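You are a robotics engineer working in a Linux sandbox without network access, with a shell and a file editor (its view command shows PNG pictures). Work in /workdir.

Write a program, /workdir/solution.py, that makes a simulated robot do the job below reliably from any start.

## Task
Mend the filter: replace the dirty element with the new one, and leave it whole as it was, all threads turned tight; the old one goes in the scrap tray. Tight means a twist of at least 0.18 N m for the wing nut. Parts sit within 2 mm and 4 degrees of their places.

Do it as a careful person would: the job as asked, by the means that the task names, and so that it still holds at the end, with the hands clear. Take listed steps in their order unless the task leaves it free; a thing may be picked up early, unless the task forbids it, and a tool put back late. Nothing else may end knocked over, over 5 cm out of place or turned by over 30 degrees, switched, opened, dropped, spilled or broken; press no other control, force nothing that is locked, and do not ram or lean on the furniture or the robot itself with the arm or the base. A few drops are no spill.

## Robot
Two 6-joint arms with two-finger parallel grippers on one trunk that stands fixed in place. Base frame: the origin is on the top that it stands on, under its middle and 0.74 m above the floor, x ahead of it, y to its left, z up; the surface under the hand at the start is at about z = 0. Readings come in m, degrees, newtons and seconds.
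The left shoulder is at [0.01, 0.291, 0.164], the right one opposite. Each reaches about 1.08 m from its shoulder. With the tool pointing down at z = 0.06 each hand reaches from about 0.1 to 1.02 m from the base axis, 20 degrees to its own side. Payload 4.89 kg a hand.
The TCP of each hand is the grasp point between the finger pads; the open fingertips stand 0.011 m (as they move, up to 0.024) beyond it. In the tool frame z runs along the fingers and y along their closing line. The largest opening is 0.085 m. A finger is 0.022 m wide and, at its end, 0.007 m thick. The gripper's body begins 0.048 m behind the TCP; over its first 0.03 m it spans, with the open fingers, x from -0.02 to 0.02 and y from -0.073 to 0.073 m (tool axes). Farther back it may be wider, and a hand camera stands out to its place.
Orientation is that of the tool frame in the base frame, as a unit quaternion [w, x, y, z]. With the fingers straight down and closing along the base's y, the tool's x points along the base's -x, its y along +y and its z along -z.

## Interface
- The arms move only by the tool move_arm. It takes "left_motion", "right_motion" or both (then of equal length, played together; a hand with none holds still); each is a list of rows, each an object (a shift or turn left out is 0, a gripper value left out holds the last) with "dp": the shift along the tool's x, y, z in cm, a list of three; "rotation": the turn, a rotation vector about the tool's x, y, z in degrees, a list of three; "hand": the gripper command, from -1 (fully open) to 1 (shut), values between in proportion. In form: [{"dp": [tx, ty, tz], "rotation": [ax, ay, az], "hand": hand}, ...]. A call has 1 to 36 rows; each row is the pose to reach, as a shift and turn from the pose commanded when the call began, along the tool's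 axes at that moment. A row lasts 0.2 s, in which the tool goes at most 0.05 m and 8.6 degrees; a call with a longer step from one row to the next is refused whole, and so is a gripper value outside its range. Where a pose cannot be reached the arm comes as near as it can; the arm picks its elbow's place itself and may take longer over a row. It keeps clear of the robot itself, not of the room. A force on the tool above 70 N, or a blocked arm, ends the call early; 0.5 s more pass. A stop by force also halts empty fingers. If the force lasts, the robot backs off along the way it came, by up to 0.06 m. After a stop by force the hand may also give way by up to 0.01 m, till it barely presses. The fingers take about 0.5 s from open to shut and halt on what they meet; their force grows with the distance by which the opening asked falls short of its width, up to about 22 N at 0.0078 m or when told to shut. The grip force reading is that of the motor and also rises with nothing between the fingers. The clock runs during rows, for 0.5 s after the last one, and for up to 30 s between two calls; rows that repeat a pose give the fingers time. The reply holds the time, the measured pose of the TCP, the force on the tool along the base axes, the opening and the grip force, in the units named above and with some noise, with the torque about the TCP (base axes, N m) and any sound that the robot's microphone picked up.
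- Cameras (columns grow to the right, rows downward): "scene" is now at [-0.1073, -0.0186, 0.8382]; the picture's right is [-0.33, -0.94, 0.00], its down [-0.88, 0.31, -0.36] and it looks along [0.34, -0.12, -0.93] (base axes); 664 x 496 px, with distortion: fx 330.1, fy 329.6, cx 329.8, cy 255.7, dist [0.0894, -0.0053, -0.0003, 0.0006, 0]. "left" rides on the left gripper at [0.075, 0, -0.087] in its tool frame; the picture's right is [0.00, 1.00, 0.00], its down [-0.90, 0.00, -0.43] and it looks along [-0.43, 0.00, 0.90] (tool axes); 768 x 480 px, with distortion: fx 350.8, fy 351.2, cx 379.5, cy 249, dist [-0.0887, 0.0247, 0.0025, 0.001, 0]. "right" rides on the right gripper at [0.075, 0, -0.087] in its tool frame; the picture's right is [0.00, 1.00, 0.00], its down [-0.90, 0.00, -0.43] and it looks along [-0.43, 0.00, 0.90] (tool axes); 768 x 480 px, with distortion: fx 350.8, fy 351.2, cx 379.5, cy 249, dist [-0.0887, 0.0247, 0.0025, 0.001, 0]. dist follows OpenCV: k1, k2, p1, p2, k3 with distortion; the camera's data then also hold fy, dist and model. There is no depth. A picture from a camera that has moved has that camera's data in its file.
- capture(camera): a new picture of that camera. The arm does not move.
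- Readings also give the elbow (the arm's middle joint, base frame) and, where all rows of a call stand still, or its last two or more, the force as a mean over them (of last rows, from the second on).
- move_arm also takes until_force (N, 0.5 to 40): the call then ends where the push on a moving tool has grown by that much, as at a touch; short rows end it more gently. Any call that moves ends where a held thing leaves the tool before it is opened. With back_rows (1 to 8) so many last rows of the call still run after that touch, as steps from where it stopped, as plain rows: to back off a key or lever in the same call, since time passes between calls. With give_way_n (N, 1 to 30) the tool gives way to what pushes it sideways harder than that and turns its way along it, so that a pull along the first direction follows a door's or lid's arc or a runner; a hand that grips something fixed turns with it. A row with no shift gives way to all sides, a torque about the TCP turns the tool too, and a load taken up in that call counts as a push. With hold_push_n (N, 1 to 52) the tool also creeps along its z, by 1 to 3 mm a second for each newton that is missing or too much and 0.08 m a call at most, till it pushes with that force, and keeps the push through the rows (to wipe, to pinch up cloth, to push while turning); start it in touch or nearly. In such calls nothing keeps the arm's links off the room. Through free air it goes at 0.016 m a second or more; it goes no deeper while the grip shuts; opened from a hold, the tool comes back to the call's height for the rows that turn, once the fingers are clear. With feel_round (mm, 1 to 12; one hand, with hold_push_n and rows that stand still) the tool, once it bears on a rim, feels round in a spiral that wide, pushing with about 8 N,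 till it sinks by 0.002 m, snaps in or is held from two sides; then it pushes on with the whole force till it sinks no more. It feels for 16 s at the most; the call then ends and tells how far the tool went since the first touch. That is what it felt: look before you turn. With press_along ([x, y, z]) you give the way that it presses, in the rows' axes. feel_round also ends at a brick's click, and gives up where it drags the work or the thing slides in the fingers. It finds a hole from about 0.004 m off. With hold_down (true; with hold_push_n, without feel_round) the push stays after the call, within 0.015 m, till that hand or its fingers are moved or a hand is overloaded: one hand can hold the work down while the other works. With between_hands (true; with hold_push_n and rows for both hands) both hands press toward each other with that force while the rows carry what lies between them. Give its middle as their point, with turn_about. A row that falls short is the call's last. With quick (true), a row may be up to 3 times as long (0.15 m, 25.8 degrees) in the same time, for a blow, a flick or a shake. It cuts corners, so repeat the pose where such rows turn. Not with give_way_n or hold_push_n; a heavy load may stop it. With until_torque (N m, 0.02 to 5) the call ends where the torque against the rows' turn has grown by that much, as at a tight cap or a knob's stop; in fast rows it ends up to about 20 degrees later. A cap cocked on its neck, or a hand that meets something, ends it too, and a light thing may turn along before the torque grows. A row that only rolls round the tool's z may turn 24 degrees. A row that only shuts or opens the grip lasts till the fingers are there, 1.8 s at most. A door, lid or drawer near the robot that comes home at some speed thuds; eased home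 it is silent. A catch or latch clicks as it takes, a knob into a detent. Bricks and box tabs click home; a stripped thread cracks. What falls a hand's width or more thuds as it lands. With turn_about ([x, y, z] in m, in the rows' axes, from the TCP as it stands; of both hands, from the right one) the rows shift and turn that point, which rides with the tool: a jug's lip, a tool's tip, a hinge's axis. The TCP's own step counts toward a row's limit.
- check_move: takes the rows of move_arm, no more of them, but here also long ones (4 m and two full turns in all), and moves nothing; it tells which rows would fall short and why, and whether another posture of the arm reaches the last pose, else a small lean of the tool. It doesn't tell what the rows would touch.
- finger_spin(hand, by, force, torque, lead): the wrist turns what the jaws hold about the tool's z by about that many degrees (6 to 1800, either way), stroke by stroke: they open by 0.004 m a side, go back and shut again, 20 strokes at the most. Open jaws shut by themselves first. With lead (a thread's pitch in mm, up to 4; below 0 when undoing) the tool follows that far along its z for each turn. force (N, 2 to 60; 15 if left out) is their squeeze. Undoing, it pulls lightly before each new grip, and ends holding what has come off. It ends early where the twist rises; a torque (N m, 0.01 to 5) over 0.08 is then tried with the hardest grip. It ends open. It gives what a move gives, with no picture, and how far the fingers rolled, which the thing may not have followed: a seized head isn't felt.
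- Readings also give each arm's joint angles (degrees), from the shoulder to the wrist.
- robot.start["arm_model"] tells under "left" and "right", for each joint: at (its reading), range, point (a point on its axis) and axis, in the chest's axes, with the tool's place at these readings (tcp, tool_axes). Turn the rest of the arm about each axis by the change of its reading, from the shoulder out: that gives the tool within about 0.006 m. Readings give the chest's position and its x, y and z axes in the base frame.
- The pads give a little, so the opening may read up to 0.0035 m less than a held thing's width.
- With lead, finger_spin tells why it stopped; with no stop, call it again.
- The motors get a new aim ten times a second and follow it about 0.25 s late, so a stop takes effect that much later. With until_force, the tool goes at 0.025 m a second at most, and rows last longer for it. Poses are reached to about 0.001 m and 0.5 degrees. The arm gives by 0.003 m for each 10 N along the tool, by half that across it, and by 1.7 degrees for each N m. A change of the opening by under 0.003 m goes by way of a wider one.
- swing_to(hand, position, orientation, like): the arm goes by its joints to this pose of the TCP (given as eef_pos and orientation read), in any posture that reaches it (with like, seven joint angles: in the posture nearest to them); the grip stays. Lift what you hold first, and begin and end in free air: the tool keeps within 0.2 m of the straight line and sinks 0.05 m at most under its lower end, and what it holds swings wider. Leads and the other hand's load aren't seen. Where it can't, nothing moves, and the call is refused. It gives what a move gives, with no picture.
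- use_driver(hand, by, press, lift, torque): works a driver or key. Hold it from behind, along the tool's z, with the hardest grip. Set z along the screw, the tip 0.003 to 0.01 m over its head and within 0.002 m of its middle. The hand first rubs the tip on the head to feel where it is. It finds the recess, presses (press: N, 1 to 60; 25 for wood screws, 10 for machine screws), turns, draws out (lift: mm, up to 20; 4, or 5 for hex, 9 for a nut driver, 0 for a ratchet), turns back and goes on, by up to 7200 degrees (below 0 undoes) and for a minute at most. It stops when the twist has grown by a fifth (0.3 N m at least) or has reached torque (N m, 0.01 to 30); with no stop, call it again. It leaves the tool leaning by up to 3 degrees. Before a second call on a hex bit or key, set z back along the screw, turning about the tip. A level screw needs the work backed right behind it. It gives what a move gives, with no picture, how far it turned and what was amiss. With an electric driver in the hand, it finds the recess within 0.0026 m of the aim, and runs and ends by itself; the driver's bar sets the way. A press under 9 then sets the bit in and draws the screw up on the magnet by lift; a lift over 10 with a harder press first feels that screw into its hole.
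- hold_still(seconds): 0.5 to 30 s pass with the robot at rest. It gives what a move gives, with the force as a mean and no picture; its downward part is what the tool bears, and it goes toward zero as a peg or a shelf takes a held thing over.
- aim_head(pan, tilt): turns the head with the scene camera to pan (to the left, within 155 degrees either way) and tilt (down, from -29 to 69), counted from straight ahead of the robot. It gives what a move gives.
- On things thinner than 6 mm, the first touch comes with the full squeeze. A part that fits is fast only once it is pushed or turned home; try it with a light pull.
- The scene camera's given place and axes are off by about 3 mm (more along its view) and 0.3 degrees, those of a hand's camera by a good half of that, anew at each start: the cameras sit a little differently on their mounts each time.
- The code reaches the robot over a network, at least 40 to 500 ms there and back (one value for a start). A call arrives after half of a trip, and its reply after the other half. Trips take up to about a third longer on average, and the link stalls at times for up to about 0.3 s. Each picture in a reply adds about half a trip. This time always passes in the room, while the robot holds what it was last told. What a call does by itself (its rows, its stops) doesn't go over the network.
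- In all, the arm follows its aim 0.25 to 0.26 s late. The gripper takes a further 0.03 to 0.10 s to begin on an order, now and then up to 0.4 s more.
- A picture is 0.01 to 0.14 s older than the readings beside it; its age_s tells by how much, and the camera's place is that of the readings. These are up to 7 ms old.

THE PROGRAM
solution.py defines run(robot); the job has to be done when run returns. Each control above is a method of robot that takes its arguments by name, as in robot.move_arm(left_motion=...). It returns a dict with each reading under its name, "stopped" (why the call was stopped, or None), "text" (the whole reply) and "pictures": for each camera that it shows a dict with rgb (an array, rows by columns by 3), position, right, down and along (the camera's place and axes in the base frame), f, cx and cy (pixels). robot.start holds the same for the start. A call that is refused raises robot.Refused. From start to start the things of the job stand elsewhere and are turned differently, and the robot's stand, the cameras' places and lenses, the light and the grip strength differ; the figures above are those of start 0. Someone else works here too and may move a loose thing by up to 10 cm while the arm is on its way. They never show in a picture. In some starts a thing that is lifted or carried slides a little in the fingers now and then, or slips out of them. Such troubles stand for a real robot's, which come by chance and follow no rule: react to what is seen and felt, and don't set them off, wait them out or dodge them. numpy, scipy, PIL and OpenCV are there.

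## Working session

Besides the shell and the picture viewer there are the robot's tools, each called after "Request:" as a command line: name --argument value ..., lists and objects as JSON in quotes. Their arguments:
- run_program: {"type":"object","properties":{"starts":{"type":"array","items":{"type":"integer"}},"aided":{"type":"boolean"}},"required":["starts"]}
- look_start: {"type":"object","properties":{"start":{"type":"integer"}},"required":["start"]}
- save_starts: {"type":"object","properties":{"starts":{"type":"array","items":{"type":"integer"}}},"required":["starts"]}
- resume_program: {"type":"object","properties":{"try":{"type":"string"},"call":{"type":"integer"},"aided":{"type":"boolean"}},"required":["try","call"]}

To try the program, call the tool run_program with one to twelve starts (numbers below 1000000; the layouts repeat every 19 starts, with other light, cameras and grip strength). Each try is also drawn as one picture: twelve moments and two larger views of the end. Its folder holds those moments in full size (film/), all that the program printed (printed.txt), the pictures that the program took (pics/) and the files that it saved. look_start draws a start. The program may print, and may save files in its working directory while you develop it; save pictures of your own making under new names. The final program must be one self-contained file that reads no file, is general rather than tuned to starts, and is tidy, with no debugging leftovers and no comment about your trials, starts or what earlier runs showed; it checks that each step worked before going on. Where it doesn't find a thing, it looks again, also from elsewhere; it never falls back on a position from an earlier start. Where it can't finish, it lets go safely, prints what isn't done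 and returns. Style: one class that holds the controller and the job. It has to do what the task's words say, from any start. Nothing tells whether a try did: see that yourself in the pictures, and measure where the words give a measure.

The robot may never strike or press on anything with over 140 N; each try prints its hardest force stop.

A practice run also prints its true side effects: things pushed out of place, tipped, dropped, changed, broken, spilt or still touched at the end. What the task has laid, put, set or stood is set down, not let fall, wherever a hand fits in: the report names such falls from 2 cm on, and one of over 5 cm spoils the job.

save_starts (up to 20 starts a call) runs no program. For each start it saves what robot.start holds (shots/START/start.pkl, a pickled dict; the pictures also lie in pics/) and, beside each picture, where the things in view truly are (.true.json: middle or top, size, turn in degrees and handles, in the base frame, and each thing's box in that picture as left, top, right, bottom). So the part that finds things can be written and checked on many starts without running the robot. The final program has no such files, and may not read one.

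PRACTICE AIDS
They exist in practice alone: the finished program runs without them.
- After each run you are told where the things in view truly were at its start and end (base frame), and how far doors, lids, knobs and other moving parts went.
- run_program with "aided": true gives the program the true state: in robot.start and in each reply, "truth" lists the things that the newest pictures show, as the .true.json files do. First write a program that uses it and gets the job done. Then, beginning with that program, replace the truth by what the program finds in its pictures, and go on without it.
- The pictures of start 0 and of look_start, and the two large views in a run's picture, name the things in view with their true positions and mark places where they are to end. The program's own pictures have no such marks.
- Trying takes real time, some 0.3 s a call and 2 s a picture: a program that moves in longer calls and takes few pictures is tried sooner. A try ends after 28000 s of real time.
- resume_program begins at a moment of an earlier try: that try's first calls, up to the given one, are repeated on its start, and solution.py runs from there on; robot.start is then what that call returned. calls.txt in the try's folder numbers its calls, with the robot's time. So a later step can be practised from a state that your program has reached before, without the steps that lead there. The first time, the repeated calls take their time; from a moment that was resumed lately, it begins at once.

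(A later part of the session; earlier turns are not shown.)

```bash
cd /workdir && sed -n 420,1060p job.py
```

```text
        for offsets in ([(0, 0, 0)], [(0.007, 0, 0), (-0.007, 0, 0), (0, 0, 0.006)]):
            yield ([self.pinch(self.apply(self.frame(*part.place[:3], facing + turn), offset),
                               facing + turn, lean, width, 0.004) for offset in offsets
                    for lean in (0, -20, 20) for turn in range(90, 450, 30)], 0.15 * part.width, 0)

    def pinch(self, point, heading, lean, width, depth):
        """The hand's place that has a point so deep between the pads, table permitting."""
        height, slope = point[2] - 0.001, abs(np.sin(np.radians(lean)))
        inset = min(0.011, height / max(2 * slope, 0.01))
        depth = min(depth, (height - inset * slope) / np.cos(np.radians(lean)))
        on_pad = (np.sign(lean) * (0.011 - inset), 0, self.fingertip(width) + depth)
        return np.array([*(point - self.apply(self.frame(0, 0, 0, heading, lean), on_pad)),
                         self.wrap(heading), lean])

    def pick(self, part, grips, least, play):
        """Go down on a part by touch, watching that it stays, and grip it at least so wide.

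        The fingers open by the given play beyond the part's outline.
        """
        grips = [grip for grip in grips if not any(
            np.allclose(grip, miss, atol=(0.003, 0.003, 0.003, 8, 5)) for miss in self.missed)]
        goal = self.choose(grips, [np.linspace(least, self.opening_for(part, grip, play), 5)
                                   for grip in grips], part)
        opening = self.opening_for(part, goal, play)
        watch = not self.is_on_stud(part) and np.abs(part.place[:2] - self.doubted).max() > 0.003
        self.set_fingers(opening)
        top = self.outline(part)[:, 2].max()
        above = goal + max(0, top + 0.008 - self.lowest(goal, 0)) * self.UP
        self.travel(above)
        if not watch or self.stays(part):
            self.settle(above)
            blocked = self.move(goal, step=0.004, until_force=5)
            if not blocked and (not watch or self.stays(part)):
                self.settle(goal)
                if least < self.set_fingers(0) < opening - 0.008:
                    self.take_hold(part, part.place)
                    if not self.is_fast(25):
                        return True
                    self.held = None
                self.set_fingers(opening)
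                blocked = True
            if blocked:
                part.astray = True
                self.missed.append(goal)
        self.move(above)
        return False

    def opening_for(self, part, grip, play):
        across = self.apply(np.linalg.inv(self.frame(*grip)), self.outline(part))[:, 1]
        return min(2 * np.abs(across).max() + play, self.OPEN)

    def take_hold(self, part, place):
        self.held, self.held_width = part, self.reading["right_gripper_width"]
        self.hold = np.linalg.inv(self.frame(*self.hand())) @ self.frame(*place)
        self.hold[1, 3] = 0
        part.astray = False

    def holding(self):
        """Whether the part is still in the fingers; one that is gone is marked astray."""
        if self.held and self.reading["right_finger_force"] < 5:
            self.call("hold_still", seconds=1.5)
        thinnest = 0.002 if self.held is self.nut else 0.015
        if self.held and self.reading["right_gripper_width"] < thinnest:
            self.held.place[:2] = self.hand()[:2]
            self.held.place[2] = self.held.half[2]
            self.held.astray, self.held = True, None
        return self.held is not None

    def set_aside(self, part, heading=None, tilt=0, room=0.08):
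        """Set the held part down on a patch of the table with so much room around it."""
        tried = []
        for _ in range(3):
            self.rise(self.CRUISE)
            if not self.holding():
                return False
            goal = self.choose([self.put_down_place(spot, turn, tilt) for spot in self.free_spots(tried, room)
                                for turn in self.headings(heading)], self.held_width + 0.02)
            self.travel(goal + 0.065 * self.UP)
            if self.holding() and self.put_down(goal):
                return True
            tried.append(goal[:2])
        return False

    def free_spots(self, tried, enough):
        """Spots of bare table, best first: roomy ones near the filter."""
        spots = np.array([(x, y, 0.015) for x in np.arange(0.14, 0.5, 0.03)
                          for y in np.arange(-0.33, 0.4, 0.03) if self.is_table((x, y))])
        room = self.distances(spots)
        for spot in tried:
            room = np.minimum(room, np.linalg.norm(spots[:, :2] - spot, axis=1) - 0.06)
        way = np.linalg.norm(spots[:, :2] - self.base.place[:2], axis=1)
        return spots[np.argsort(0.1 * way - np.minimum(room, enough))[:40]]

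    def put_down_place(self, spot, heading, tilt, floor=0.0):
        """The hand's place that has the held part over a spot with its foot at that height."""
        pose = self.frame(0, 0, 0, heading, tilt) @ self.hold
        foot = min(self.apply(pose, np.vstack(self.held.shape))[:, 2].min(),
                   self.lowest((0, 0, 0, heading, tilt), self.held_width))
        return np.array([*(spot[:2] - pose[:2, 3]), floor - foot, heading, tilt])

    def put_down(self, goal):
        """Lower the held part until it bears, and let go if that is on the table or tray."""
        self.move(goal + 0.015 * self.UP, step=0.005, until_force=4)
        if self.hand()[2] < goal[2] + 0.018 and self.holding():
            self.move(goal - 0.01 * self.UP, step=0.002, until_force=3)
        if not self.holding() or self.hand()[2] > goal[2] + 0.018:
            return False
        middle = (self.frame(*self.hand()) @ self.hold)[:2, 3]
        self.release(np.array([*middle, self.held.half[2], self.hand()[self.HEADING] + 90, 0]))
        return True

    def release(self, place):
        if self.held:
            self.held.place, self.held = place, None
        self.set_fingers(min(self.reading["right_gripper_width"] + 0.02, self.OPEN))
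        self.rise(self.LOOK)

    def is_table(self, place):
        """Whether the survey showed table top at a place, or only things of the job."""
        if self.table is None:
            return bool(-0.05 < place[0] < 0.75 and -0.55 < place[1] < 0.65)
        u, v = self.project(self.table, [[*place[:2], 0.0]])[0].astype(int).clip(0)
        return np.count_nonzero(self.table.wood[v - 4:v + 5, u - 4:u + 5]) > 50

    def is_on_stud(self, part):
        return (part.place is not None and part.place[2] > part.seat
                and np.linalg.norm(part.place[:2] - self.base.place[:2]) < 0.025)

    # ------------------------------------------------------------------- seeing

    def locate(self, thing):
        """Find a thing's place from close above, searching for it if need be."""
        for guess in self.search(thing):
            for heading in (0, 150):
                with suppress(LookupError):
                    quality, place = self.examine(thing, guess, heading)
                    if quality > 0.6:
                        thing.place = place
                        return True
        return False

    def examine(self, thing, guess, heading):
        """Follow a guess until the thing is right under the hand; return (quality, place)."""
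        for _ in range(3):
            view = self.look_at(guess, self.headings(heading))
            quality, place = max(self.sightings(thing, view), default=(0, guess), key=lambda one: (
                one[0] - 2 * np.linalg.norm(one[1][:2] - guess[:2])))
            if np.linalg.norm(place[:2] - guess[:2]) < 0.02:
                unsure = thing.astray or quality < (0.75 if thing is self.nut else 0.85)
                if quality and unsure and thing in (self.nut, self.bowl, self.new):
                    return self.study(thing, view, place)
                return quality, place
            guess = place
        return 0, guess

    def search(self, thing):
        """Yield places worth a close look: the last known one, then any seen from afar."""
        if thing.place is not None:
            yield thing.place.copy()
        for x, y in ((0.26, 0.05), (0.26, -0.2), (0.26, 0.3), (0.1, 0.22), (0.45, 0.0)):
            self.travel(self.choose([np.array([x, y, 0.33, heading, 0])
                                     for heading in (0, 45, 90)], self.OPEN))
            yield from self.leads(thing, self.look())
        for pan in (0, -25, 25):
            yield from self.leads(thing, self.look_from_head(pan))

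    def leads(self, thing, view):
        return iter([place for _, place in self.sightings(thing, view)[:3]])

    def sightings(self, thing, view):
        """List (quality, place) for the blobs that could be the thing, best first."""
        found = []
        for blob in self.blobs(thing, view):
            place = np.array([*self.ground(view, blob.middle, thing.floor + thing.half[2]), 0, 0])
            if not self.is_table(place) or abs(place[1]) > 0.55:
                continue
            size = self.paint(view, thing.shape, self.frame(*place)).sum()
            if 0.15 * size < blob.score.clip(0).sum() and blob.area < 4 * size:
                found.append(self.fit_upright(thing, [blob], place))
        return sorted((one for one in found if one[0] > 0.25), key=lambda one: -one[0])

    def fit_upright(self, thing, blobs, place):
        place = np.array([*place[:2], thing.floor + thing.half[2], 0, 0])
        if thing in (self.bowl, self.old, self.new):
            return self.fit(thing, blobs, place, [self.X, self.Y])
        return max((self.fit(thing, blobs, place + (0, 0, 0, heading, 0), [self.X, self.Y, self.HEADING])
                    for heading in (-60, 0, 60)), key=lambda one: one[0])

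    def study(self, part, view, place):
        """Tell from two sides whether a part stands, lies or hangs askew, and where."""
        other = self.look_at(place, self.headings(self.hand()[self.HEADING] + 180)[:-6])
        blobs = [blob for one in (view, other) if (blob := self.blob_at(part, one, place))]
        fits = [self.fit_upright(part, blobs, place)]
        fits += [self.fit(part, blobs, [*place[:2], height, heading, tilt], [self.X, self.Y, self.HEADING])
                 for height, tilt in part.rests for heading in range(0, 360, 45)]
        quality, place = max(fits, key=lambda one: one[0])
        if part is not self.nut and self.base.place is not None:
            starts = [np.array([*place[:3], heading, tilt])
                      for heading in range(0, 360, 90) for tilt in (20, 70)]
            if np.linalg.norm(place[:2] - self.base.place[:2]) < 0.06:
                starts += [np.array([*self.base.place[:2], part.seat + part.half[2] + 0.01, heading, 10])
                           for heading in range(0, 360, 90)]
            free = max((self.fit(part, blobs, start, range(5)) for start in starts),
                       key=lambda one: one[0])
            if free[0] > quality + 0.05:
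                quality, place = free
        axis = self.frame(*place)[:3, 2]
        if part is self.new and axis[2] < 0:
            axis = -axis
        tilt = np.degrees(np.arccos(np.clip(axis[2], -1, 1)))
        if tilt < 8:
            place[self.TILT] = 0
        elif tilt < 179:
            place[3:] = np.degrees(np.arctan2(axis[1], axis[0])), tilt
        return quality, place

    def stays(self, thing):
        """Whether a new picture still shows the thing where it is believed to be."""
        blob = self.blob_at(thing, self.look(), thing.place)
        quality, place = self.fit(thing, [blob], thing.place, [self.X, self.Y])
        within = 0.012 if thing in (self.tray, self.old) else 0.005
        if quality > 0.3 and np.linalg.norm(place[:2] - thing.place[:2]) < within:
            return True
        self.doubted = thing.place[:2].copy()
        return False

    def best_heading(self, thing, place, view, score):
        """Turn a place until the thing covers the highest mean score; return both."""
        places = [np.array([*place[:3], heading, 0]) for heading in range(0, 360, 3)]
        return max(((score[self.paint(view, thing.shape, self.frame(*place)) > 0].mean(), place)
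                    for place in places), key=lambda one: one[0])

    def look_at(self, place, headings=None, beyond=0.0):
        """Take a picture with the hand over a place, or so far beyond it."""
        if not self.held:
            self.set_fingers(self.OPEN)
        height = self.CRUISE if self.held else self.LOOK
        self.travel(self.choose([
            np.array([*self.apply(self.frame(*place[:2], height, heading), (beyond, 0, 0)), heading, 0])
            for heading in headings or self.headings(0)], self.OPEN))
        return self.look()

    def look_from_head(self, pan):
        self.travel([0.52, -0.32, self.HIGH, 0, 0])
        self.call("aim_head", pan=pan, tilt=66)
        return self.look("scene")

    def look(self, camera="right"):
        """Take a picture and express its colours relative to those of the table top."""
        picture = self.robot.capture(camera=camera)["pictures"][camera]
        focal = np.array([picture["f"], picture["fy"]])
        centre = np.array([picture["cx"], picture["cy"]])
        lens = np.array([[focal[0], 0, centre[0]], [0, focal[1], centre[1]], [0, 0, 1]])
        rgb, known = (cv2.undistort(image, lens, np.array(picture["dist"], float)) for image in
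                      (picture["rgb"], np.full(picture["rgb"].shape[:2], 255, np.uint8)))
        r, g, b = np.log(cv2.GaussianBlur(rgb.astype(np.float32), (0, 0), 0.8) + 4).transpose(2, 0, 1)
        wood = (abs(r - b - 0.55) < 0.3) & (abs(r + b - 2 * g + 0.1) < 0.25) & (g > np.log(50))
        if not wood.any():
            raise RuntimeError("the table is not in sight")
        red, blue, light = (one - np.median(one[wood]) for one in (r - g, b - g, g))
        pose = np.eye(4)
        pose[:3] = np.array([picture[key] for key in ("right", "down", "along", "position")]).T
        if camera == "right":
            pose[:3, 3] += pose[:3, :3] @ self.camera_shift
        view = SimpleNamespace(red=red, blue=blue, light=light, known=known == 255, pose=pose,
                               wood=(abs(red) < 0.1) & (abs(blue) < 0.1), focal=focal,
                               centre=centre, to_camera=np.linalg.inv(pose))
        hand = self.frame(*self.hand())
        view.known &= self.uncovered(view, self.fingers(self.reading["right_gripper_width"]), hand)
        if self.held:
            view.known &= self.uncovered(view, self.held.shape, hand @ self.hold)
        return view

    def colour(self, thing, view):
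        """How much each pixel looks like the thing, from -1 to 1."""
        red, blue, light = view.red, view.blue, view.light
        if thing is self.bowl:
            tests = [(blue - 0.29) / 0.06, (0.05 - red) / 0.05]
        elif thing is self.new:
            tests = [(-blue - 0.2) / 0.08, (0.35 - red) / 0.08]
        elif thing is self.old:
< truncated lines 282-323 >
... any."""
        shown = self.paint(view, thing.shape, self.frame(*place)) > 0
        return max((blob for blob in self.blobs(thing, view) if blob.inside[shown].any()),
                   key=lambda blob: blob.score[shown].clip(0).sum(), default=None)

    def fit(self, thing, blobs, place, free):
        """Vary the free numbers of a place until the thing's outline matches the blobs.

        Returns the overlap, from 0 to 1, and the place.
        """
        place, free = np.array(place, float), list(free)
        if not any(blobs):
            return 0.0, place
        total = sum(blob.score.clip(0).sum() for blob in blobs) + 1
        steps = np.eye(5)[free] * (*[0.2 * thing.half.max()] * 3, 15, 10)

        def misfit(change):
            pose, hits, misses = self.frame(*place + change @ steps), 0, 0
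            for blob in blobs:
                shown = self.paint(blob.view, thing.shape, pose)
                x, y, w, h = cv2.boundingRect(shown)
                covered = blob.score[y:y + h, x:x + w][shown[y:y + h, x:x + w] > 0]
                hits += covered[covered > 0].sum()
                misses += 0.02 * covered.size - covered[covered < 0].sum()
            return -hits / (total + misses)

        for size in (1, 0.3):
            simplex = size * np.vstack([np.zeros(len(free)), np.eye(len(free))])
            best = minimize(misfit, simplex[0], method="Nelder-Mead",
                            options={"initial_simplex": simplex, "xatol": 0.02, "fatol": 1e-3})
            place = place + best.x @ steps
        return -best.fun, place

    def paint(self, view, shape, pose):
        """The pixels that a shape covers in a view."""
        canvas = np.zeros(view.light.shape, np.uint8)
        for piece in shape:
            points = self.apply(pose, piece)
            points = points[self.apply(view.to_camera, points)[:, 2] > 0.005]
            if len(points):
                pixels = np.int32(16 * self.project(view, points))
                cv2.fillConvexPoly(canvas, cv2.convexHull(pixels), 1, shift=4)
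        return canvas

    def uncovered(self, view, shape, pose):
        return cv2.dilate(self.paint(view, shape, pose), np.ones((9, 9), np.uint8)) == 0

    @staticmethod
    def broad(view, mask, diameter):
        """The part of a mask that discs of this size on the table can cover, and its seam."""
        radius = diameter / 2 * view.focal[0] / view.pose[2, 3]
        core = cv2.distanceTransform(np.uint8(mask), cv2.DIST_L2, 5) > radius
        return cv2.distanceTransform(np.uint8(~core), cv2.DIST_L2, 5) < radius + 3

    @staticmethod
    def disc(view, diameter):
        """A round mask that is about so wide on the table."""
        size = 1 + 2 * int(diameter / 2 * view.focal[0] / view.pose[2, 3])
        return cv2.getStructuringElement(cv2.MORPH_ELLIPSE, (size, size))

    def project(self, view, points):
        seen = self.apply(view.to_camera, points)
        return seen[:, :2] / seen[:, 2:] * view.focal + view.centre

    @staticmethod
    def ground(view, pixel, height):
        """The point at that height which a pixel shows."""
        ray = view.pose[:3, :3] @ np.append((pixel - view.centre) / view.focal, 1)
        return view.pose[:3, 3] + ray * (height - view.pose[2, 3]) / min(ray[2], -1e-6)

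    # ----------------------------------------------------------------- planning

    def choose(self, places, openings, ignore=None):
        """The first of the hand's places with most room that the arm can reach.

        The fingers have one opening for all places, or pass through several at each.
        """
        if np.isscalar(openings):
            hands = [self.hand_points(openings)] * len(places)
        else:
            hands = [np.vstack([self.hand_points(one) for one in several]) for several in openings]
        rooms = np.minimum([self.clearance(place, points, ignore)
                            for place, points in zip(places, hands)], self.ROOM)
        refused = []
        for index in np.argsort(-np.round(rooms / 0.002), kind="stable"):
            place = places[index]
            if rooms[index] < -0.003 or refused.count(place[self.HEADING]) > 3:
                continue
            legs = [self.hand(), *self.route(place)]
            path = [point for a, b in zip(legs, legs[1:]) for point in np.linspace(a, b, 5)[1:]]
            if "every row is in reach" in self.robot.check_move(right_motion=self.rows(path))["text"]:
                return place
            refused.append(place[self.HEADING])
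        raise LookupError("the hand has no room to reach in")

    def route(self, goal):
        """Up, across and down, at the least height that has room all the way."""
        start, goal = self.hand(), np.array(goal, float)
        points = self.hand_points(self.reading["right_gripper_width"])
        if self.held:
            points = np.vstack([points, self.apply(self.hold, np.vstack(self.held.shape))])
        near = np.linalg.norm(goal[:2] - start[:2]) < 0.01 and np.abs(goal - start)[3:].max() < 5
        if near:
            return [goal]
        detour = (start + goal) / 2
        detour[0] = max(detour[0], 0.22)
        options = []
        for height in np.arange(self.CRUISE if self.held else self.LOOK, self.HIGH + 0.03, 0.04):
            for corners in ([start, goal], [start, detour, goal]):
                corners = [corner + max(0, height - corner[2]) * self.UP for corner in corners]
                room = min(self.clearance(place, points) for a, b in zip(corners, corners[1:])
                           for place in np.linspace(a, b, 12))
                if room > 0.008:
                    return corners + [goal]
                options.append((room, corners + [goal]))
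        return max(options, key=lambda option: option[0])[1]

    def clearance(self, place, points, ignore=None):
        """The least distance from the hand and wrist at a place to anything around."""
        pose = self.frame(*place)
        points = self.apply(pose, points)
        room = self.distances(points, ignore).min() if points[:, 2].min() > -0.001 else -1
        wrist = self.apply(pose, (0, 0, 0.242))
        reach = wrist[:2] - (0.06, -0.42)
        bearing = np.arctan2(reach[1], reach[0]) - np.arcsin(0.134 / max(np.linalg.norm(reach), 0.134))
        left = np.array([-np.sin(bearing), np.cos(bearing), 0])
        outward = np.cross(left, pose[:3, 2])
        bend = wrist - 0.1 * outward / np.linalg.norm(outward)
        joints = np.array([wrist, bend, bend - 0.127 * left])
        return min(room, self.distances(joints, self.mast).min() - 0.065, joints[:, 2].min() - 0.065)

    def distances(self, points, ignore=None):
        """The signed distance from each point to the nearest thing that is not held."""
        nearest = np.full(len(points), np.inf)
        for thing in self.things:
            if thing.place is None or thing is ignore or thing is self.held:
                continue
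            local = self.apply(np.linalg.inv(self.frame(*thing.place)), points)
            for to_solid, half, rounding in thing.solids:
                x, y, z = (np.abs(self.apply(to_solid, local)) - half + (rounding, rounding, 0)).T
                side = np.hypot(x.clip(0), y.clip(0)) + np.maximum(x, y).clip(None, 0) - rounding
                nearest = np.minimum(nearest, np.hypot(side.clip(0), z.clip(0))
                                     + np.maximum(side, z).clip(None, 0))
        return nearest

    def fingertip(self, opening):
        """The height of the fingers' ends in the hand's frame."""
        return 0.013 * (opening / self.OPEN) ** 2 - 0.024

    def fingers(self, opening):
        """The fingers as convex pieces in the hand's frame."""
        tip, y = self.fingertip(opening), opening / 2
        pad = np.vstack([self.block((-0.011, 0.011), (y, y + 0.007), (tip,)),
                         self.block((-0.011, 0.011), (y, y + 0.014), (tip + 0.014, tip + 0.04))])
        link = np.vstack([self.block((-0.016, 0.016), (y + 0.002, y + 0.02), (tip + 0.04,)),
                          self.block((-0.02, 0.02), (0.008, 0.073), (0.065, 0.078))])
        return [piece * (1, side, 1) for piece in (pad, link) for side in (1, -1)]

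    def hand_points(self, opening):
        """Points spread over the fingers, the camera and the gripper's body."""
        camera = self.block((-0.098, -0.03), (-0.025, 0.025), (0.078, 0.125))
        body = self.lathe(*[(0.042, z) for z in np.linspace(0.075, 0.2, 5)])[::4]
        points = [body]
        for piece in self.fingers(opening) + [camera]:
            first, second = np.triu_indices(len(piece))
            points.append((piece[first] + piece[second]) / 2)
        return np.unique(np.vstack(points).round(4), axis=0)

    def lowest(self, place, opening):
        return self.apply(self.frame(*place), np.vstack(self.fingers(opening)))[:, 2].min()

    def outline(self, thing):
        return self.apply(self.frame(*thing.place), np.vstack(thing.shape))

    def headings(self, wanted=None):
        """The headings that the wrist can take, nearest to the wanted or present one first."""
        wanted = self.hand()[self.HEADING] if wanted is None else self.wrap(wanted)
        return sorted(range(-90, 196, 15), key=lambda heading: abs(heading - wanted))

    # ------------------------------------------------------------------- moving

    def travel(self, goal):
        for place in self.route(goal):
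            if np.abs((place - self.hand()) / (0.002, 0.002, 0.002, 1, 1)).max() > 1:
                stop = self.move(place)
                if stop and "left the tool" not in stop:
                    raise RuntimeError(f"the arm was {stop}")
                if stop:
                    return

    def rise(self, height):
        hand = self.hand()
        if hand[2] < height - 0.002:
            self.move([*hand[:2], height, *hand[3:]])

    def settle(self, goal):
        """Take out what is left of the last move's error."""
        for _ in range(2):
            if np.abs((goal - self.hand()) / (0.0006, 0.0006, 0.0006, 1, 1)).max() > 1:
                self.move(goal, step=0.004)

    def move(self, goal, step=0.04, arm="right", **options):
        """Move a hand straight to a place; return why it stopped short, if it did."""
        start, goal, loaded = self.hand(arm), np.array(goal, float), bool(self.held)
        change = np.abs(goal - start)
        count = int(max(np.linalg.norm(change[:3]) / step, change[3:].sum() / 8)) + 1
        calls = int(max(count / 35, change[3:].sum() / 160)) + 1
        for path in np.array_split(np.linspace(start, goal, count + 1)[1:], calls):
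            rows = self.rows([*path, path[-1]], arm)
            stop = self.call("move_arm", **{f"{arm}_motion": rows}, **options)
            if stop and "left the tool" in stop and self.holding() == loaded:
                return self.move(goal, step, arm, **options)
            if stop:
                return stop
        return None

    def twist(self, angle, rise=0.0, pace=22.5, **options):
        """Turn the upright hand about its own axis, anticlockwise as seen from above."""
        shares = np.linspace(0, 1, int(abs(angle) / pace) + 2)[1:]
        rows = [{"dp": [0, 0, float(-100 * rise * share)], "rotation": [0, 0, float(-angle * share)]}
                for share in shares]
        return self.call("move_arm", right_motion=rows, **options)

    def set_fingers(self, opening):
        """Open or shut the fingers; return the opening that they reach."""
        if opening == 0 or abs(self.reading["right_gripper_width"] - opening) > 0.002:
            self.call("move_arm", right_motion=[{"hand": float(1 - 2 * opening / self.OPEN)}])
        return self.reading["right_gripper_width"]

    def rows(self, places, arm="right"):
        """Places as rows of a motion, which count along the tool's own axes."""
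        to_hand, flip = np.linalg.inv(self.hand_pose(arm)), np.array([-1, 1, -1])
        steps = [to_hand @ self.frame(*place) for place in places]
        return [{"dp": (100 * flip * step[:3, 3]).tolist(),
                 "rotation": (flip * Rotation.from_matrix(step[:3, :3]).as_rotvec(degrees=True)).tolist()}
                for step in steps]

    def call(self, control, **arguments):
        self.reading = getattr(self.robot, control)(**arguments)
        return self.reading["stopped"]

    def hand_pose(self, arm="right"):
        w, *xyz = self.reading[f"{arm}_orientation"]
        pose = np.eye(4)
        pose[:3, :3] = Rotation.from_quat([*xyz, w]).as_matrix() * (-1, 1, -1)
        pose[:3, 3] = self.reading[f"{arm}_eef_pos"]
        return pose

    def hand(self, arm="right"):
        """The measured place of a hand."""
        pose = self.hand_pose(arm)
        heading, tilt = np.degrees(np.arctan2([-pose[0, 1], -pose[2, 0]], [pose[1, 1], pose[2, 2]]))
        return np.array([*pose[:3, 3], self.wrap(heading), tilt])

    # ----------------------------------------------------------------- geometry

    def part(self, name, shape, width, seat, grip):
        """A loose part: its width in the fingers, its foot's height on the filter, and
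        the point along its axis where it is gripped."""
        part = self.thing(name, shape, [])
        radius = part.half[1]
        part.solids = [self.solid((radius, radius, part.half[2]), radius)]
        part.width, part.seat, part.grip = width, seat, grip
        part.rests = [(radius, 90)]         # height and tilt in which it may lie after a fall
        return part

    @staticmethod
    def thing(name, shape, solids):
        """A thing: convex pieces to see it by and solids to keep clear of, about its middle."""
        return SimpleNamespace(name=name, shape=shape, solids=solids, place=None, floor=0.0,
                               half=np.ptp(np.vstack(shape), axis=0) / 2, astray=False)

    def solid(self, half, rounding=0.0, **place):
        """A box with rounded upright edges."""
        return np.linalg.inv(self.frame(**place)), np.array(half), rounding

    @staticmethod
    def frame(x=0.0, y=0.0, z=0.0, heading=0.0, tilt=0.0):
        (ch, ct), (sh, st) = np.cos(np.radians([heading, tilt])), np.sin(np.radians([heading, tilt]))
        return np.array([[ch * ct, -sh, ch * st, x], [sh * ct, ch, sh * st, y],
                         [-st, 0, ct, z], [0, 0, 0, 1]])

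    @staticmethod
    def apply(pose, points):
        return np.asarray(points) @ pose[:3, :3].T + pose[:3, 3]

    @staticmethod
    def lathe(*profile):
        angles = np.linspace(0, 2 * np.pi, 32, endpoint=False)
        return np.array([(r * np.cos(a), r * np.sin(a), z) for r, z in profile for a in angles])

    @staticmethod
    def block(xs, ys, zs):
        return np.array([(x, y, z) for x in xs for y in ys for z in zs], float)

    @staticmethod
    def wrap(heading):
        """A heading within the range of the wrist."""
        return (heading + 125) % 360 - 125


def run(robot):
    FilterChange(robot).run()
```

```bash
cd /workdir && sed -n 696,746p job.py; cat dev/build.sh dev/sum.sh dev/tail.sh dev/ed.py; ls dev runs | head -120
```

```text
        if thing is self.bowl:
            tests = [(blue - 0.29) / 0.06, (0.05 - red) / 0.05]
        elif thing is self.new:
            tests = [(-blue - 0.2) / 0.08, (0.35 - red) / 0.08]
        elif thing is self.old:
            shade, dull = -light - red, (0.15 - red) / 0.05
            pale = np.minimum((shade - 0.3) / 0.15, 0)
            broad = cv2.morphologyEx(shade, cv2.MORPH_OPEN, self.disc(view, 0.014))
            in_tray = np.any([blob.inside for blob in self.blobs(self.tray, view)], axis=0)
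            tests = [np.where(in_tray, np.maximum(dull, pale),
                              np.minimum(dull, pale + np.maximum((broad - 0.7) / 0.2, 0)))]
        elif thing is self.nut:
            tests = [(blue - red - 0.17) / 0.08]
        elif thing is self.tray:
            tests = [(red - 0.35) / 0.1]
        else:
            tests = [(blue - 0.11) / 0.04, (light + 0.05) / 0.1]
        return np.clip(np.min(tests, axis=0), -1, 1)

    def blobs(self, thing, view):
        """Yield the patches of the thing's colour, leaving out others that share it."""
        others = [self.mast, self.leaflet]
        if thing is self.nut:
            others += [self.base, self.bowl, self.new]
        if thing is self.old:
            others += [self.new, self.bowl]
        score, hidden = self.colour(thing, view), np.zeros_like(view.known)
        for other in others:
            if other is not thing and other is not self.held and other.place is not None:
                hidden |= ~self.uncovered(view, other.shape, self.frame(*other.place))
        if thing is self.nut:
            hidden |= self.broad(view, hidden | (score > 0), 0.03)
        score = score * (view.known & ~hidden)
        mask = cv2.morphologyEx((score > 0).astype(np.uint8), cv2.MORPH_OPEN, np.ones((2, 2), np.uint8))
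        mask = cv2.morphologyEx(mask, cv2.MORPH_CLOSE, self.disc(view, 0.008))
        for contour in cv2.findContours(mask, cv2.RETR_EXTERNAL, cv2.CHAIN_APPROX_SIMPLE)[0]:
            hull = cv2.convexHull(contour)
            moments = cv2.moments(hull)
            if moments["m00"] > 15:
                inside = cv2.fillConvexPoly(np.zeros_like(mask), hull, 1) > 0
                yield SimpleNamespace(
                    view=view, area=moments["m00"], inside=inside,
                    middle=np.array([moments["m10"], moments["m01"]]) / moments["m00"],
                    score=np.where(inside, np.maximum(score, 0), np.minimum(score, 0)))

    def blob_at(self, thing, view, place):
        """The blob that overlaps most with the thing at that place, if any."""
        shown = self.paint(view, thing.shape, self.frame(*place)) > 0
        return max((blob for blob in self.blobs(thing, view) if blob.inside[shown].any()),
                   key=lambda blob: blob.score[shown].clip(0).sum(), default=None)

#!/bin/bash
# dev/build.sh            -> final file
# dev/build.sh wrap [inj] -> with logging (and a fault injection file)
cd /workdir
if [ -z "$1" ]; then cp job.py solution.py; else cat job.py dev/wrap.py $2 > solution.py; fi
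python3 -m py_compile solution.py && wc -l solution.py
#!/bin/bash
# dev/sum.sh run start : short story of a try
grep -h "INJECT\|> drag\|feel_for\|RECOVERED\|LOST\|< study\|< locate\|< examine (0\(,\|\.[0-5]\)\|! \|< pick\|> set_right\|> set_aside\|> bring\|< is_s\|< lower\|< stays F\|< sees\|< unscrew\|< tighten\|< put_down F\|Error\|passed its\|blocked" /workdir/runs/$1_start$2/log.txt | cut -c1-${3:-110}
#!/bin/bash
# dev/tail.sh run start n : story after the n-th last injection
f=/workdir/runs/$1_start$2/log.txt
l=$(grep -n INJECT $f | tail -${3:-1} | head -1 | cut -d: -f1)
tail -n +$l $f | awk -v W="${4:-wing}" '/PIC/{if(match($0,W"\\[[^;]*;")){k=substr($0,RSTART,RLENGTH); if(k!=p) print "TRUE",k; p=k}; next} /RECOVERED/{if(NR>12){print; exit}} /< study|! pick|passed its|blocked|< stays F|feel_for|> drag|LOST|< put_down F|< locate F|< sees_nut_on_bowl T|> set_aside/{print} /\. #/{a=b; b=c; c=$0} /until_force.: 5/{d=$0} /< pick/{print "   pick:", substr(d,1,75), (d~/stopped/?"STOP":""); print "        ",substr(($0~/True/)?c:a,1,75), $3; d=""}' | tr -s ' ' | sed "s/LookupError.*/no room/; s/ move t[0-9.]*//" | cut -c1-110
class Ed:
    def __init__(s,f='/workdir/job.py'): s.f=f; s.s=open(f).read()
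    def rep(s,a,b,n=1):
        assert s.s.count(a)==n,(a,s.s.count(a)); s.s=s.s.replace(a,b)
    def between(s,a,b,new):
        assert s.s.count(a)==1,(a,s.s.count(a))
        i=s.s.index(a); k=s.s.index(b,i); s.s=s.s[:i]+new+s.s[k:]
    def save(s): open(s.f,'w').write(s.s)
dev:
build.sh
chroma.py
e1.py
e2.py
e3.py
e4.py
e5.py
e6.py
e7.py
ed.py
inj_loop.py
inj_slip.py
inj_topple.py
lib.py
mont.py
off.py
p1.py
sum.sh
t1.py
t2.py
t3.py
t4.py
t5.py
t6.py
t7.py
t8.py
tail.sh
vt.py
wrap.py
x1.py

runs:
002_start1
003_start1
004_start1
005_start1
006_start1
007_start0
007_start10
007_start12
007_start13
007_start14
007_start15
007_start16
007_start2
007_start3
007_start4
007_start7
007_start9
008_start12
009_start12
010_start0
010_start12
010_start3
010_start9
011_start0
011_start1
011_start10
011_start12
011_start13
011_start14
011_start15
011_start2
011_start3
011_start4
011_start7
011_start9
012_start0
013_start0
013_start1
013_start10
013_start12
013_start13
013_start14
013_start15
013_start2
013_start3
013_start4
013_start7
013_start9
014_start0
014_start1
014_start2
014_start4
015_start0
015_start5
015_start6
015_start8
016_start0
016_start11
016_start5
016_start8
017_start0
017_start11
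017_start5
017_start8
018_start0
018_start11
018_start17
018_start18
018_start5
018_start8
019_start0
019_start11
019_start13
019_start17
019_start18
019_start3
020_start1
020_start12
020_start14
020_start7
```

```bash
cd /workdir && cat dev/wrap.py 2>/dev/null; cat dev/inj_loop.py; cat dev/off.py
```

```text
# ======================= dev wrapper (never part of the final program) =======================
import pickle as _pk, time as _tm, traceback as _tb, json as _js
def _f(x):
    if isinstance(x,SimpleNamespace): return getattr(x,'name','<obj>')
    if isinstance(x,np.ndarray):
        if x.shape==(5,): return '[%.4f %.4f %.4f %.0f %.0f]'%tuple(x)
        return np.array2string(x,precision=4,suppress_small=True) if x.size<7 else '<arr>'
    if isinstance(x,(float,np.floating)): return '%.4g'%x
    if isinstance(x,(list,tuple)):
        if len(x)==5 and all(isinstance(v,(int,float,np.number)) for v in x): return _f(np.array(x,float))
        return '('+','.join(_f(v) for v in x)+')' if len(x)<4 else '<%d>'%len(x)
    if isinstance(x,str): return x[:90]
    if callable(x): return getattr(x,'__name__','fn')
    return str(x)[:40]
class _Proxy:
    def __init__(s,robot,log): s._r=robot; s._log=log; s.start=robot.start; s.Refused=robot.Refused; s.n=0; s.np=0; s.job=None; s.truth={}; s.calls=0
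    def __getattr__(s,name):
        def f(**kw):
            r=getattr(s._r,name)(**kw); s.calls+=1
            if name=='capture':
                s.np+=1; pic=dict(r['pictures'][kw['camera']]); j=s.job
                ok,jpg=cv2.imencode('.png',pic['rgb'][...,::-1]); pic['rgb']=jpg
                pic.update(state={k:v for k,v in j.reading.items() if k not in('pictures','text','arm_model')},truth=r.get('truth'),shift=j.camera_shift,places={t.name:None if t.place is None else t.place.copy() for t in j.things},held=j.held and j.held.name,hold=j.hold,camera=kw['camera'])
                _pk.dump(pic,open('v%03d.pkl'%s.np,'wb'))
                s._log('PIC %d %s '%(s.np,kw['camera'])+' '.join('%s%s y%d t%d;'%(o['name'].split()[0],o['centre'],o['yaw'],o['tilt']) for o in r.get('truth') or [] if 'centre' in o and o['name']!='leaflet'))
            elif name=='check_move':
                if 'every row' not in r['text']: s._log('. check '+r['text'][:160].replace('\n',' '))
            else:
                s.job.reading=r
                s._log('. #%d %s t%.1f %s w%.4f f%.0f F%s Tz%.2f %s %s %s'%(s.calls,name[:4],r['t'],_f(s.job.hand()),r['right_gripper_width'],r['right_finger_force'],r['right_ft_force'],r['right_ft_torque'][2],{k:v for k,v in kw.items() if 'motion' not in k} or '',(r['stopped'] or '')[:110],r.get('heard') or ''))
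            return r
        return f
def run(robot):
    out=open('log.txt','w'); depth=[0]
    def log(m): out.write(' '*depth[0]+m+'\n'); out.flush()
    px=_Proxy(robot,log); job=FilterChange(px); px.job=job; counts={}
    def trace(name):
        fn=getattr(job,name)
        def g(*a,**k):
            quiet=name in('fit_upright',)
            log('> %s %s'%(name,' '.join(_f(x) for x in a))); depth[0]+=1; t=_tm.process_time()
            try: r=fn(*a,**k)
            except Exception as e: log('! %s %r'%(name,e)); raise
            finally: depth[0]-=1
            log('< %s %s'%(name,_f(r))+(' cpu%.1f'%(_tm.process_time()-t) if _tm.process_time()-t>1.5 else '')+(' '+_f(a[0].place) if name=='locate' and a[0].place is not None else ''))
            if r is False and name in('pick','stays','holding','locate','lower_over_stud','is_seated','is_scrapped','put_down','screw_on','tighten') or name=='study':
                key=name+(':'+a[0].name if a and isinstance(a[0],SimpleNamespace) else ''); counts[key]=counts.get(key,0)+1
            return r
        setattr(job,name,g)
    for n in 'prepare measure_filter bring sees_nut_on_bowl scrap is_scrapped fit_on is_seated lower_over_stud inspect withdraw unscrew screw_on tighten read_twist fetch feel_for_nut drag_out set_right pick set_aside put_down locate study stays best_heading examine'.split():
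        if hasattr(job,n): trace(n)
    fit=job.fit
    def fit2(thing,blobs,place,free):
        r=fit(thing,blobs,place,free)
        if len(blobs)==1 and r[0]>0.2 or r[0]==0: log('fit %s q%.2f %s'%(thing.name,r[0],_f(r[1])))
        return r
    job.fit=fit2
    holding=job.holding
    def holding2():
        was=job.held; r=holding()
        if was is not None and not r: log('LOST '+was.name); counts['LOST:'+was.name]=counts.get('LOST:'+was.name,0)+1
        return r
    job.holding=holding2
    if 'inject' in globals(): inject(job,px,log)
    try: job.run()
    except Exception: log(_tb.format_exc()); print(_tb.format_exc()[-600:])
    print(counts,'pics',px.np); log('COUNTS %s'%counts)


def inject(job,px,log):
    rng=np.random.default_rng(int(abs(px.start['right_eef_pos'][0])*1e4)+SEED)
    def drop(part):
        job.rise(job.CRUISE); spots=[]
        for _ in range(200):
            a=rng.uniform(0,2*np.pi); xy=job.base.place[:2]+rng.uniform(*RADIUS)*np.array([np.cos(a),np.sin(a)])
            t=rng.uniform(*TILT); h=rng.uniform(-80,180); off=(job.frame(0,0,0,h,t)@job.hold)[:2,3]
            spots.append(np.array([*(xy-off),rng.uniform(*ZS),h,t]))
        g=job.choose(spots[:40],0.085); job.travel(g)
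        if job.holding():
            log('INJECT drop %s'%part.name)
            job.set_fingers(0.085); job.move(g+(0.19-g[2])*job.UP); job.set_fingers(0); job.move([*g[:2],0.19,g[3],0]); job.holding()
        return True
    def run():
        job.prepare(); job.bring(job.nut,job.set_aside)
        if WHO!='nut': job.bring(job.bowl,job.set_aside)
        part=getattr(job,WHO); fetch=job.fetch; n=[0]
        def fetch2(p): n[0]+=1; return fetch(p)
        job.fetch=fetch2
        try:
            job.bring(part,drop)
            for k in range(COUNT):
                n[0]=0; job.missed=[]
                job.bring(part,drop if k<COUNT-1 else job.set_aside); print(n[0],end=' '); log('RECOVERED after %d'%n[0])
        except (RuntimeError,LookupError) as e: print('FAIL',e)
        job.withdraw()
    job.run=run
SEED=1; COUNT=4; WHO='bowl'; RADIUS=(0.04,0.13); TILT=(30,60); ZS=(0.13,0.17)
import sys,pickle,cv2,numpy as np,glob
sys.path.insert(0,'/workdir'); sys.path.insert(0,'/workdir/dev')
from job import FilterChange
np.set_printoptions(precision=4,suppress=True,linewidth=200)
class Fake:
    start=None
    class Refused(Exception): pass
    def capture(s,camera): return {'pictures':{camera:s.pic}}
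def newjob(): return FilterChange(Fake())
def loadv(path):
    p=pickle.load(open(path,'rb'))
    if p['rgb'].ndim<3: p['rgb']=cv2.imdecode(p['rgb'],1)[...,::-1].copy()
    return p
def view(j,p,restore=True):
    j.robot.pic=p; j.reading=p['state']
    if restore and 'places' in p:
        j.camera_shift=p['shift']; j.hold=p['hold']; j.held=None
        for t in j.things:
            t.place=p['places'].get(t.name)
            if t.name==p['held']: j.held=t
    v=j.look('scene' if p['rgb'].shape[1]==664 else 'right'); 
    K=np.array([[p['f'],0,p['cx']],[0,p['fy'],p['cy']],[0,0,1.]]); v.bgr=cv2.undistort(p['rgb'],K,np.array(p['dist'],float))[...,::-1].copy()
    return v
def draw(j,v,thing,place,im=None,col=(0,255,0)):
    im=v.bgr.copy() if im is None else im
    cv2.drawContours(im,cv2.findContours(j.paint(v,thing.shape,j.frame(*place)),cv2.RETR_LIST,cv2.CHAIN_APPROX_NONE)[0],-1,col,1); return im
def tr(p,n):
    for o in p['truth'] or []:
        if o['name']==n and 'centre' in o: return o
```

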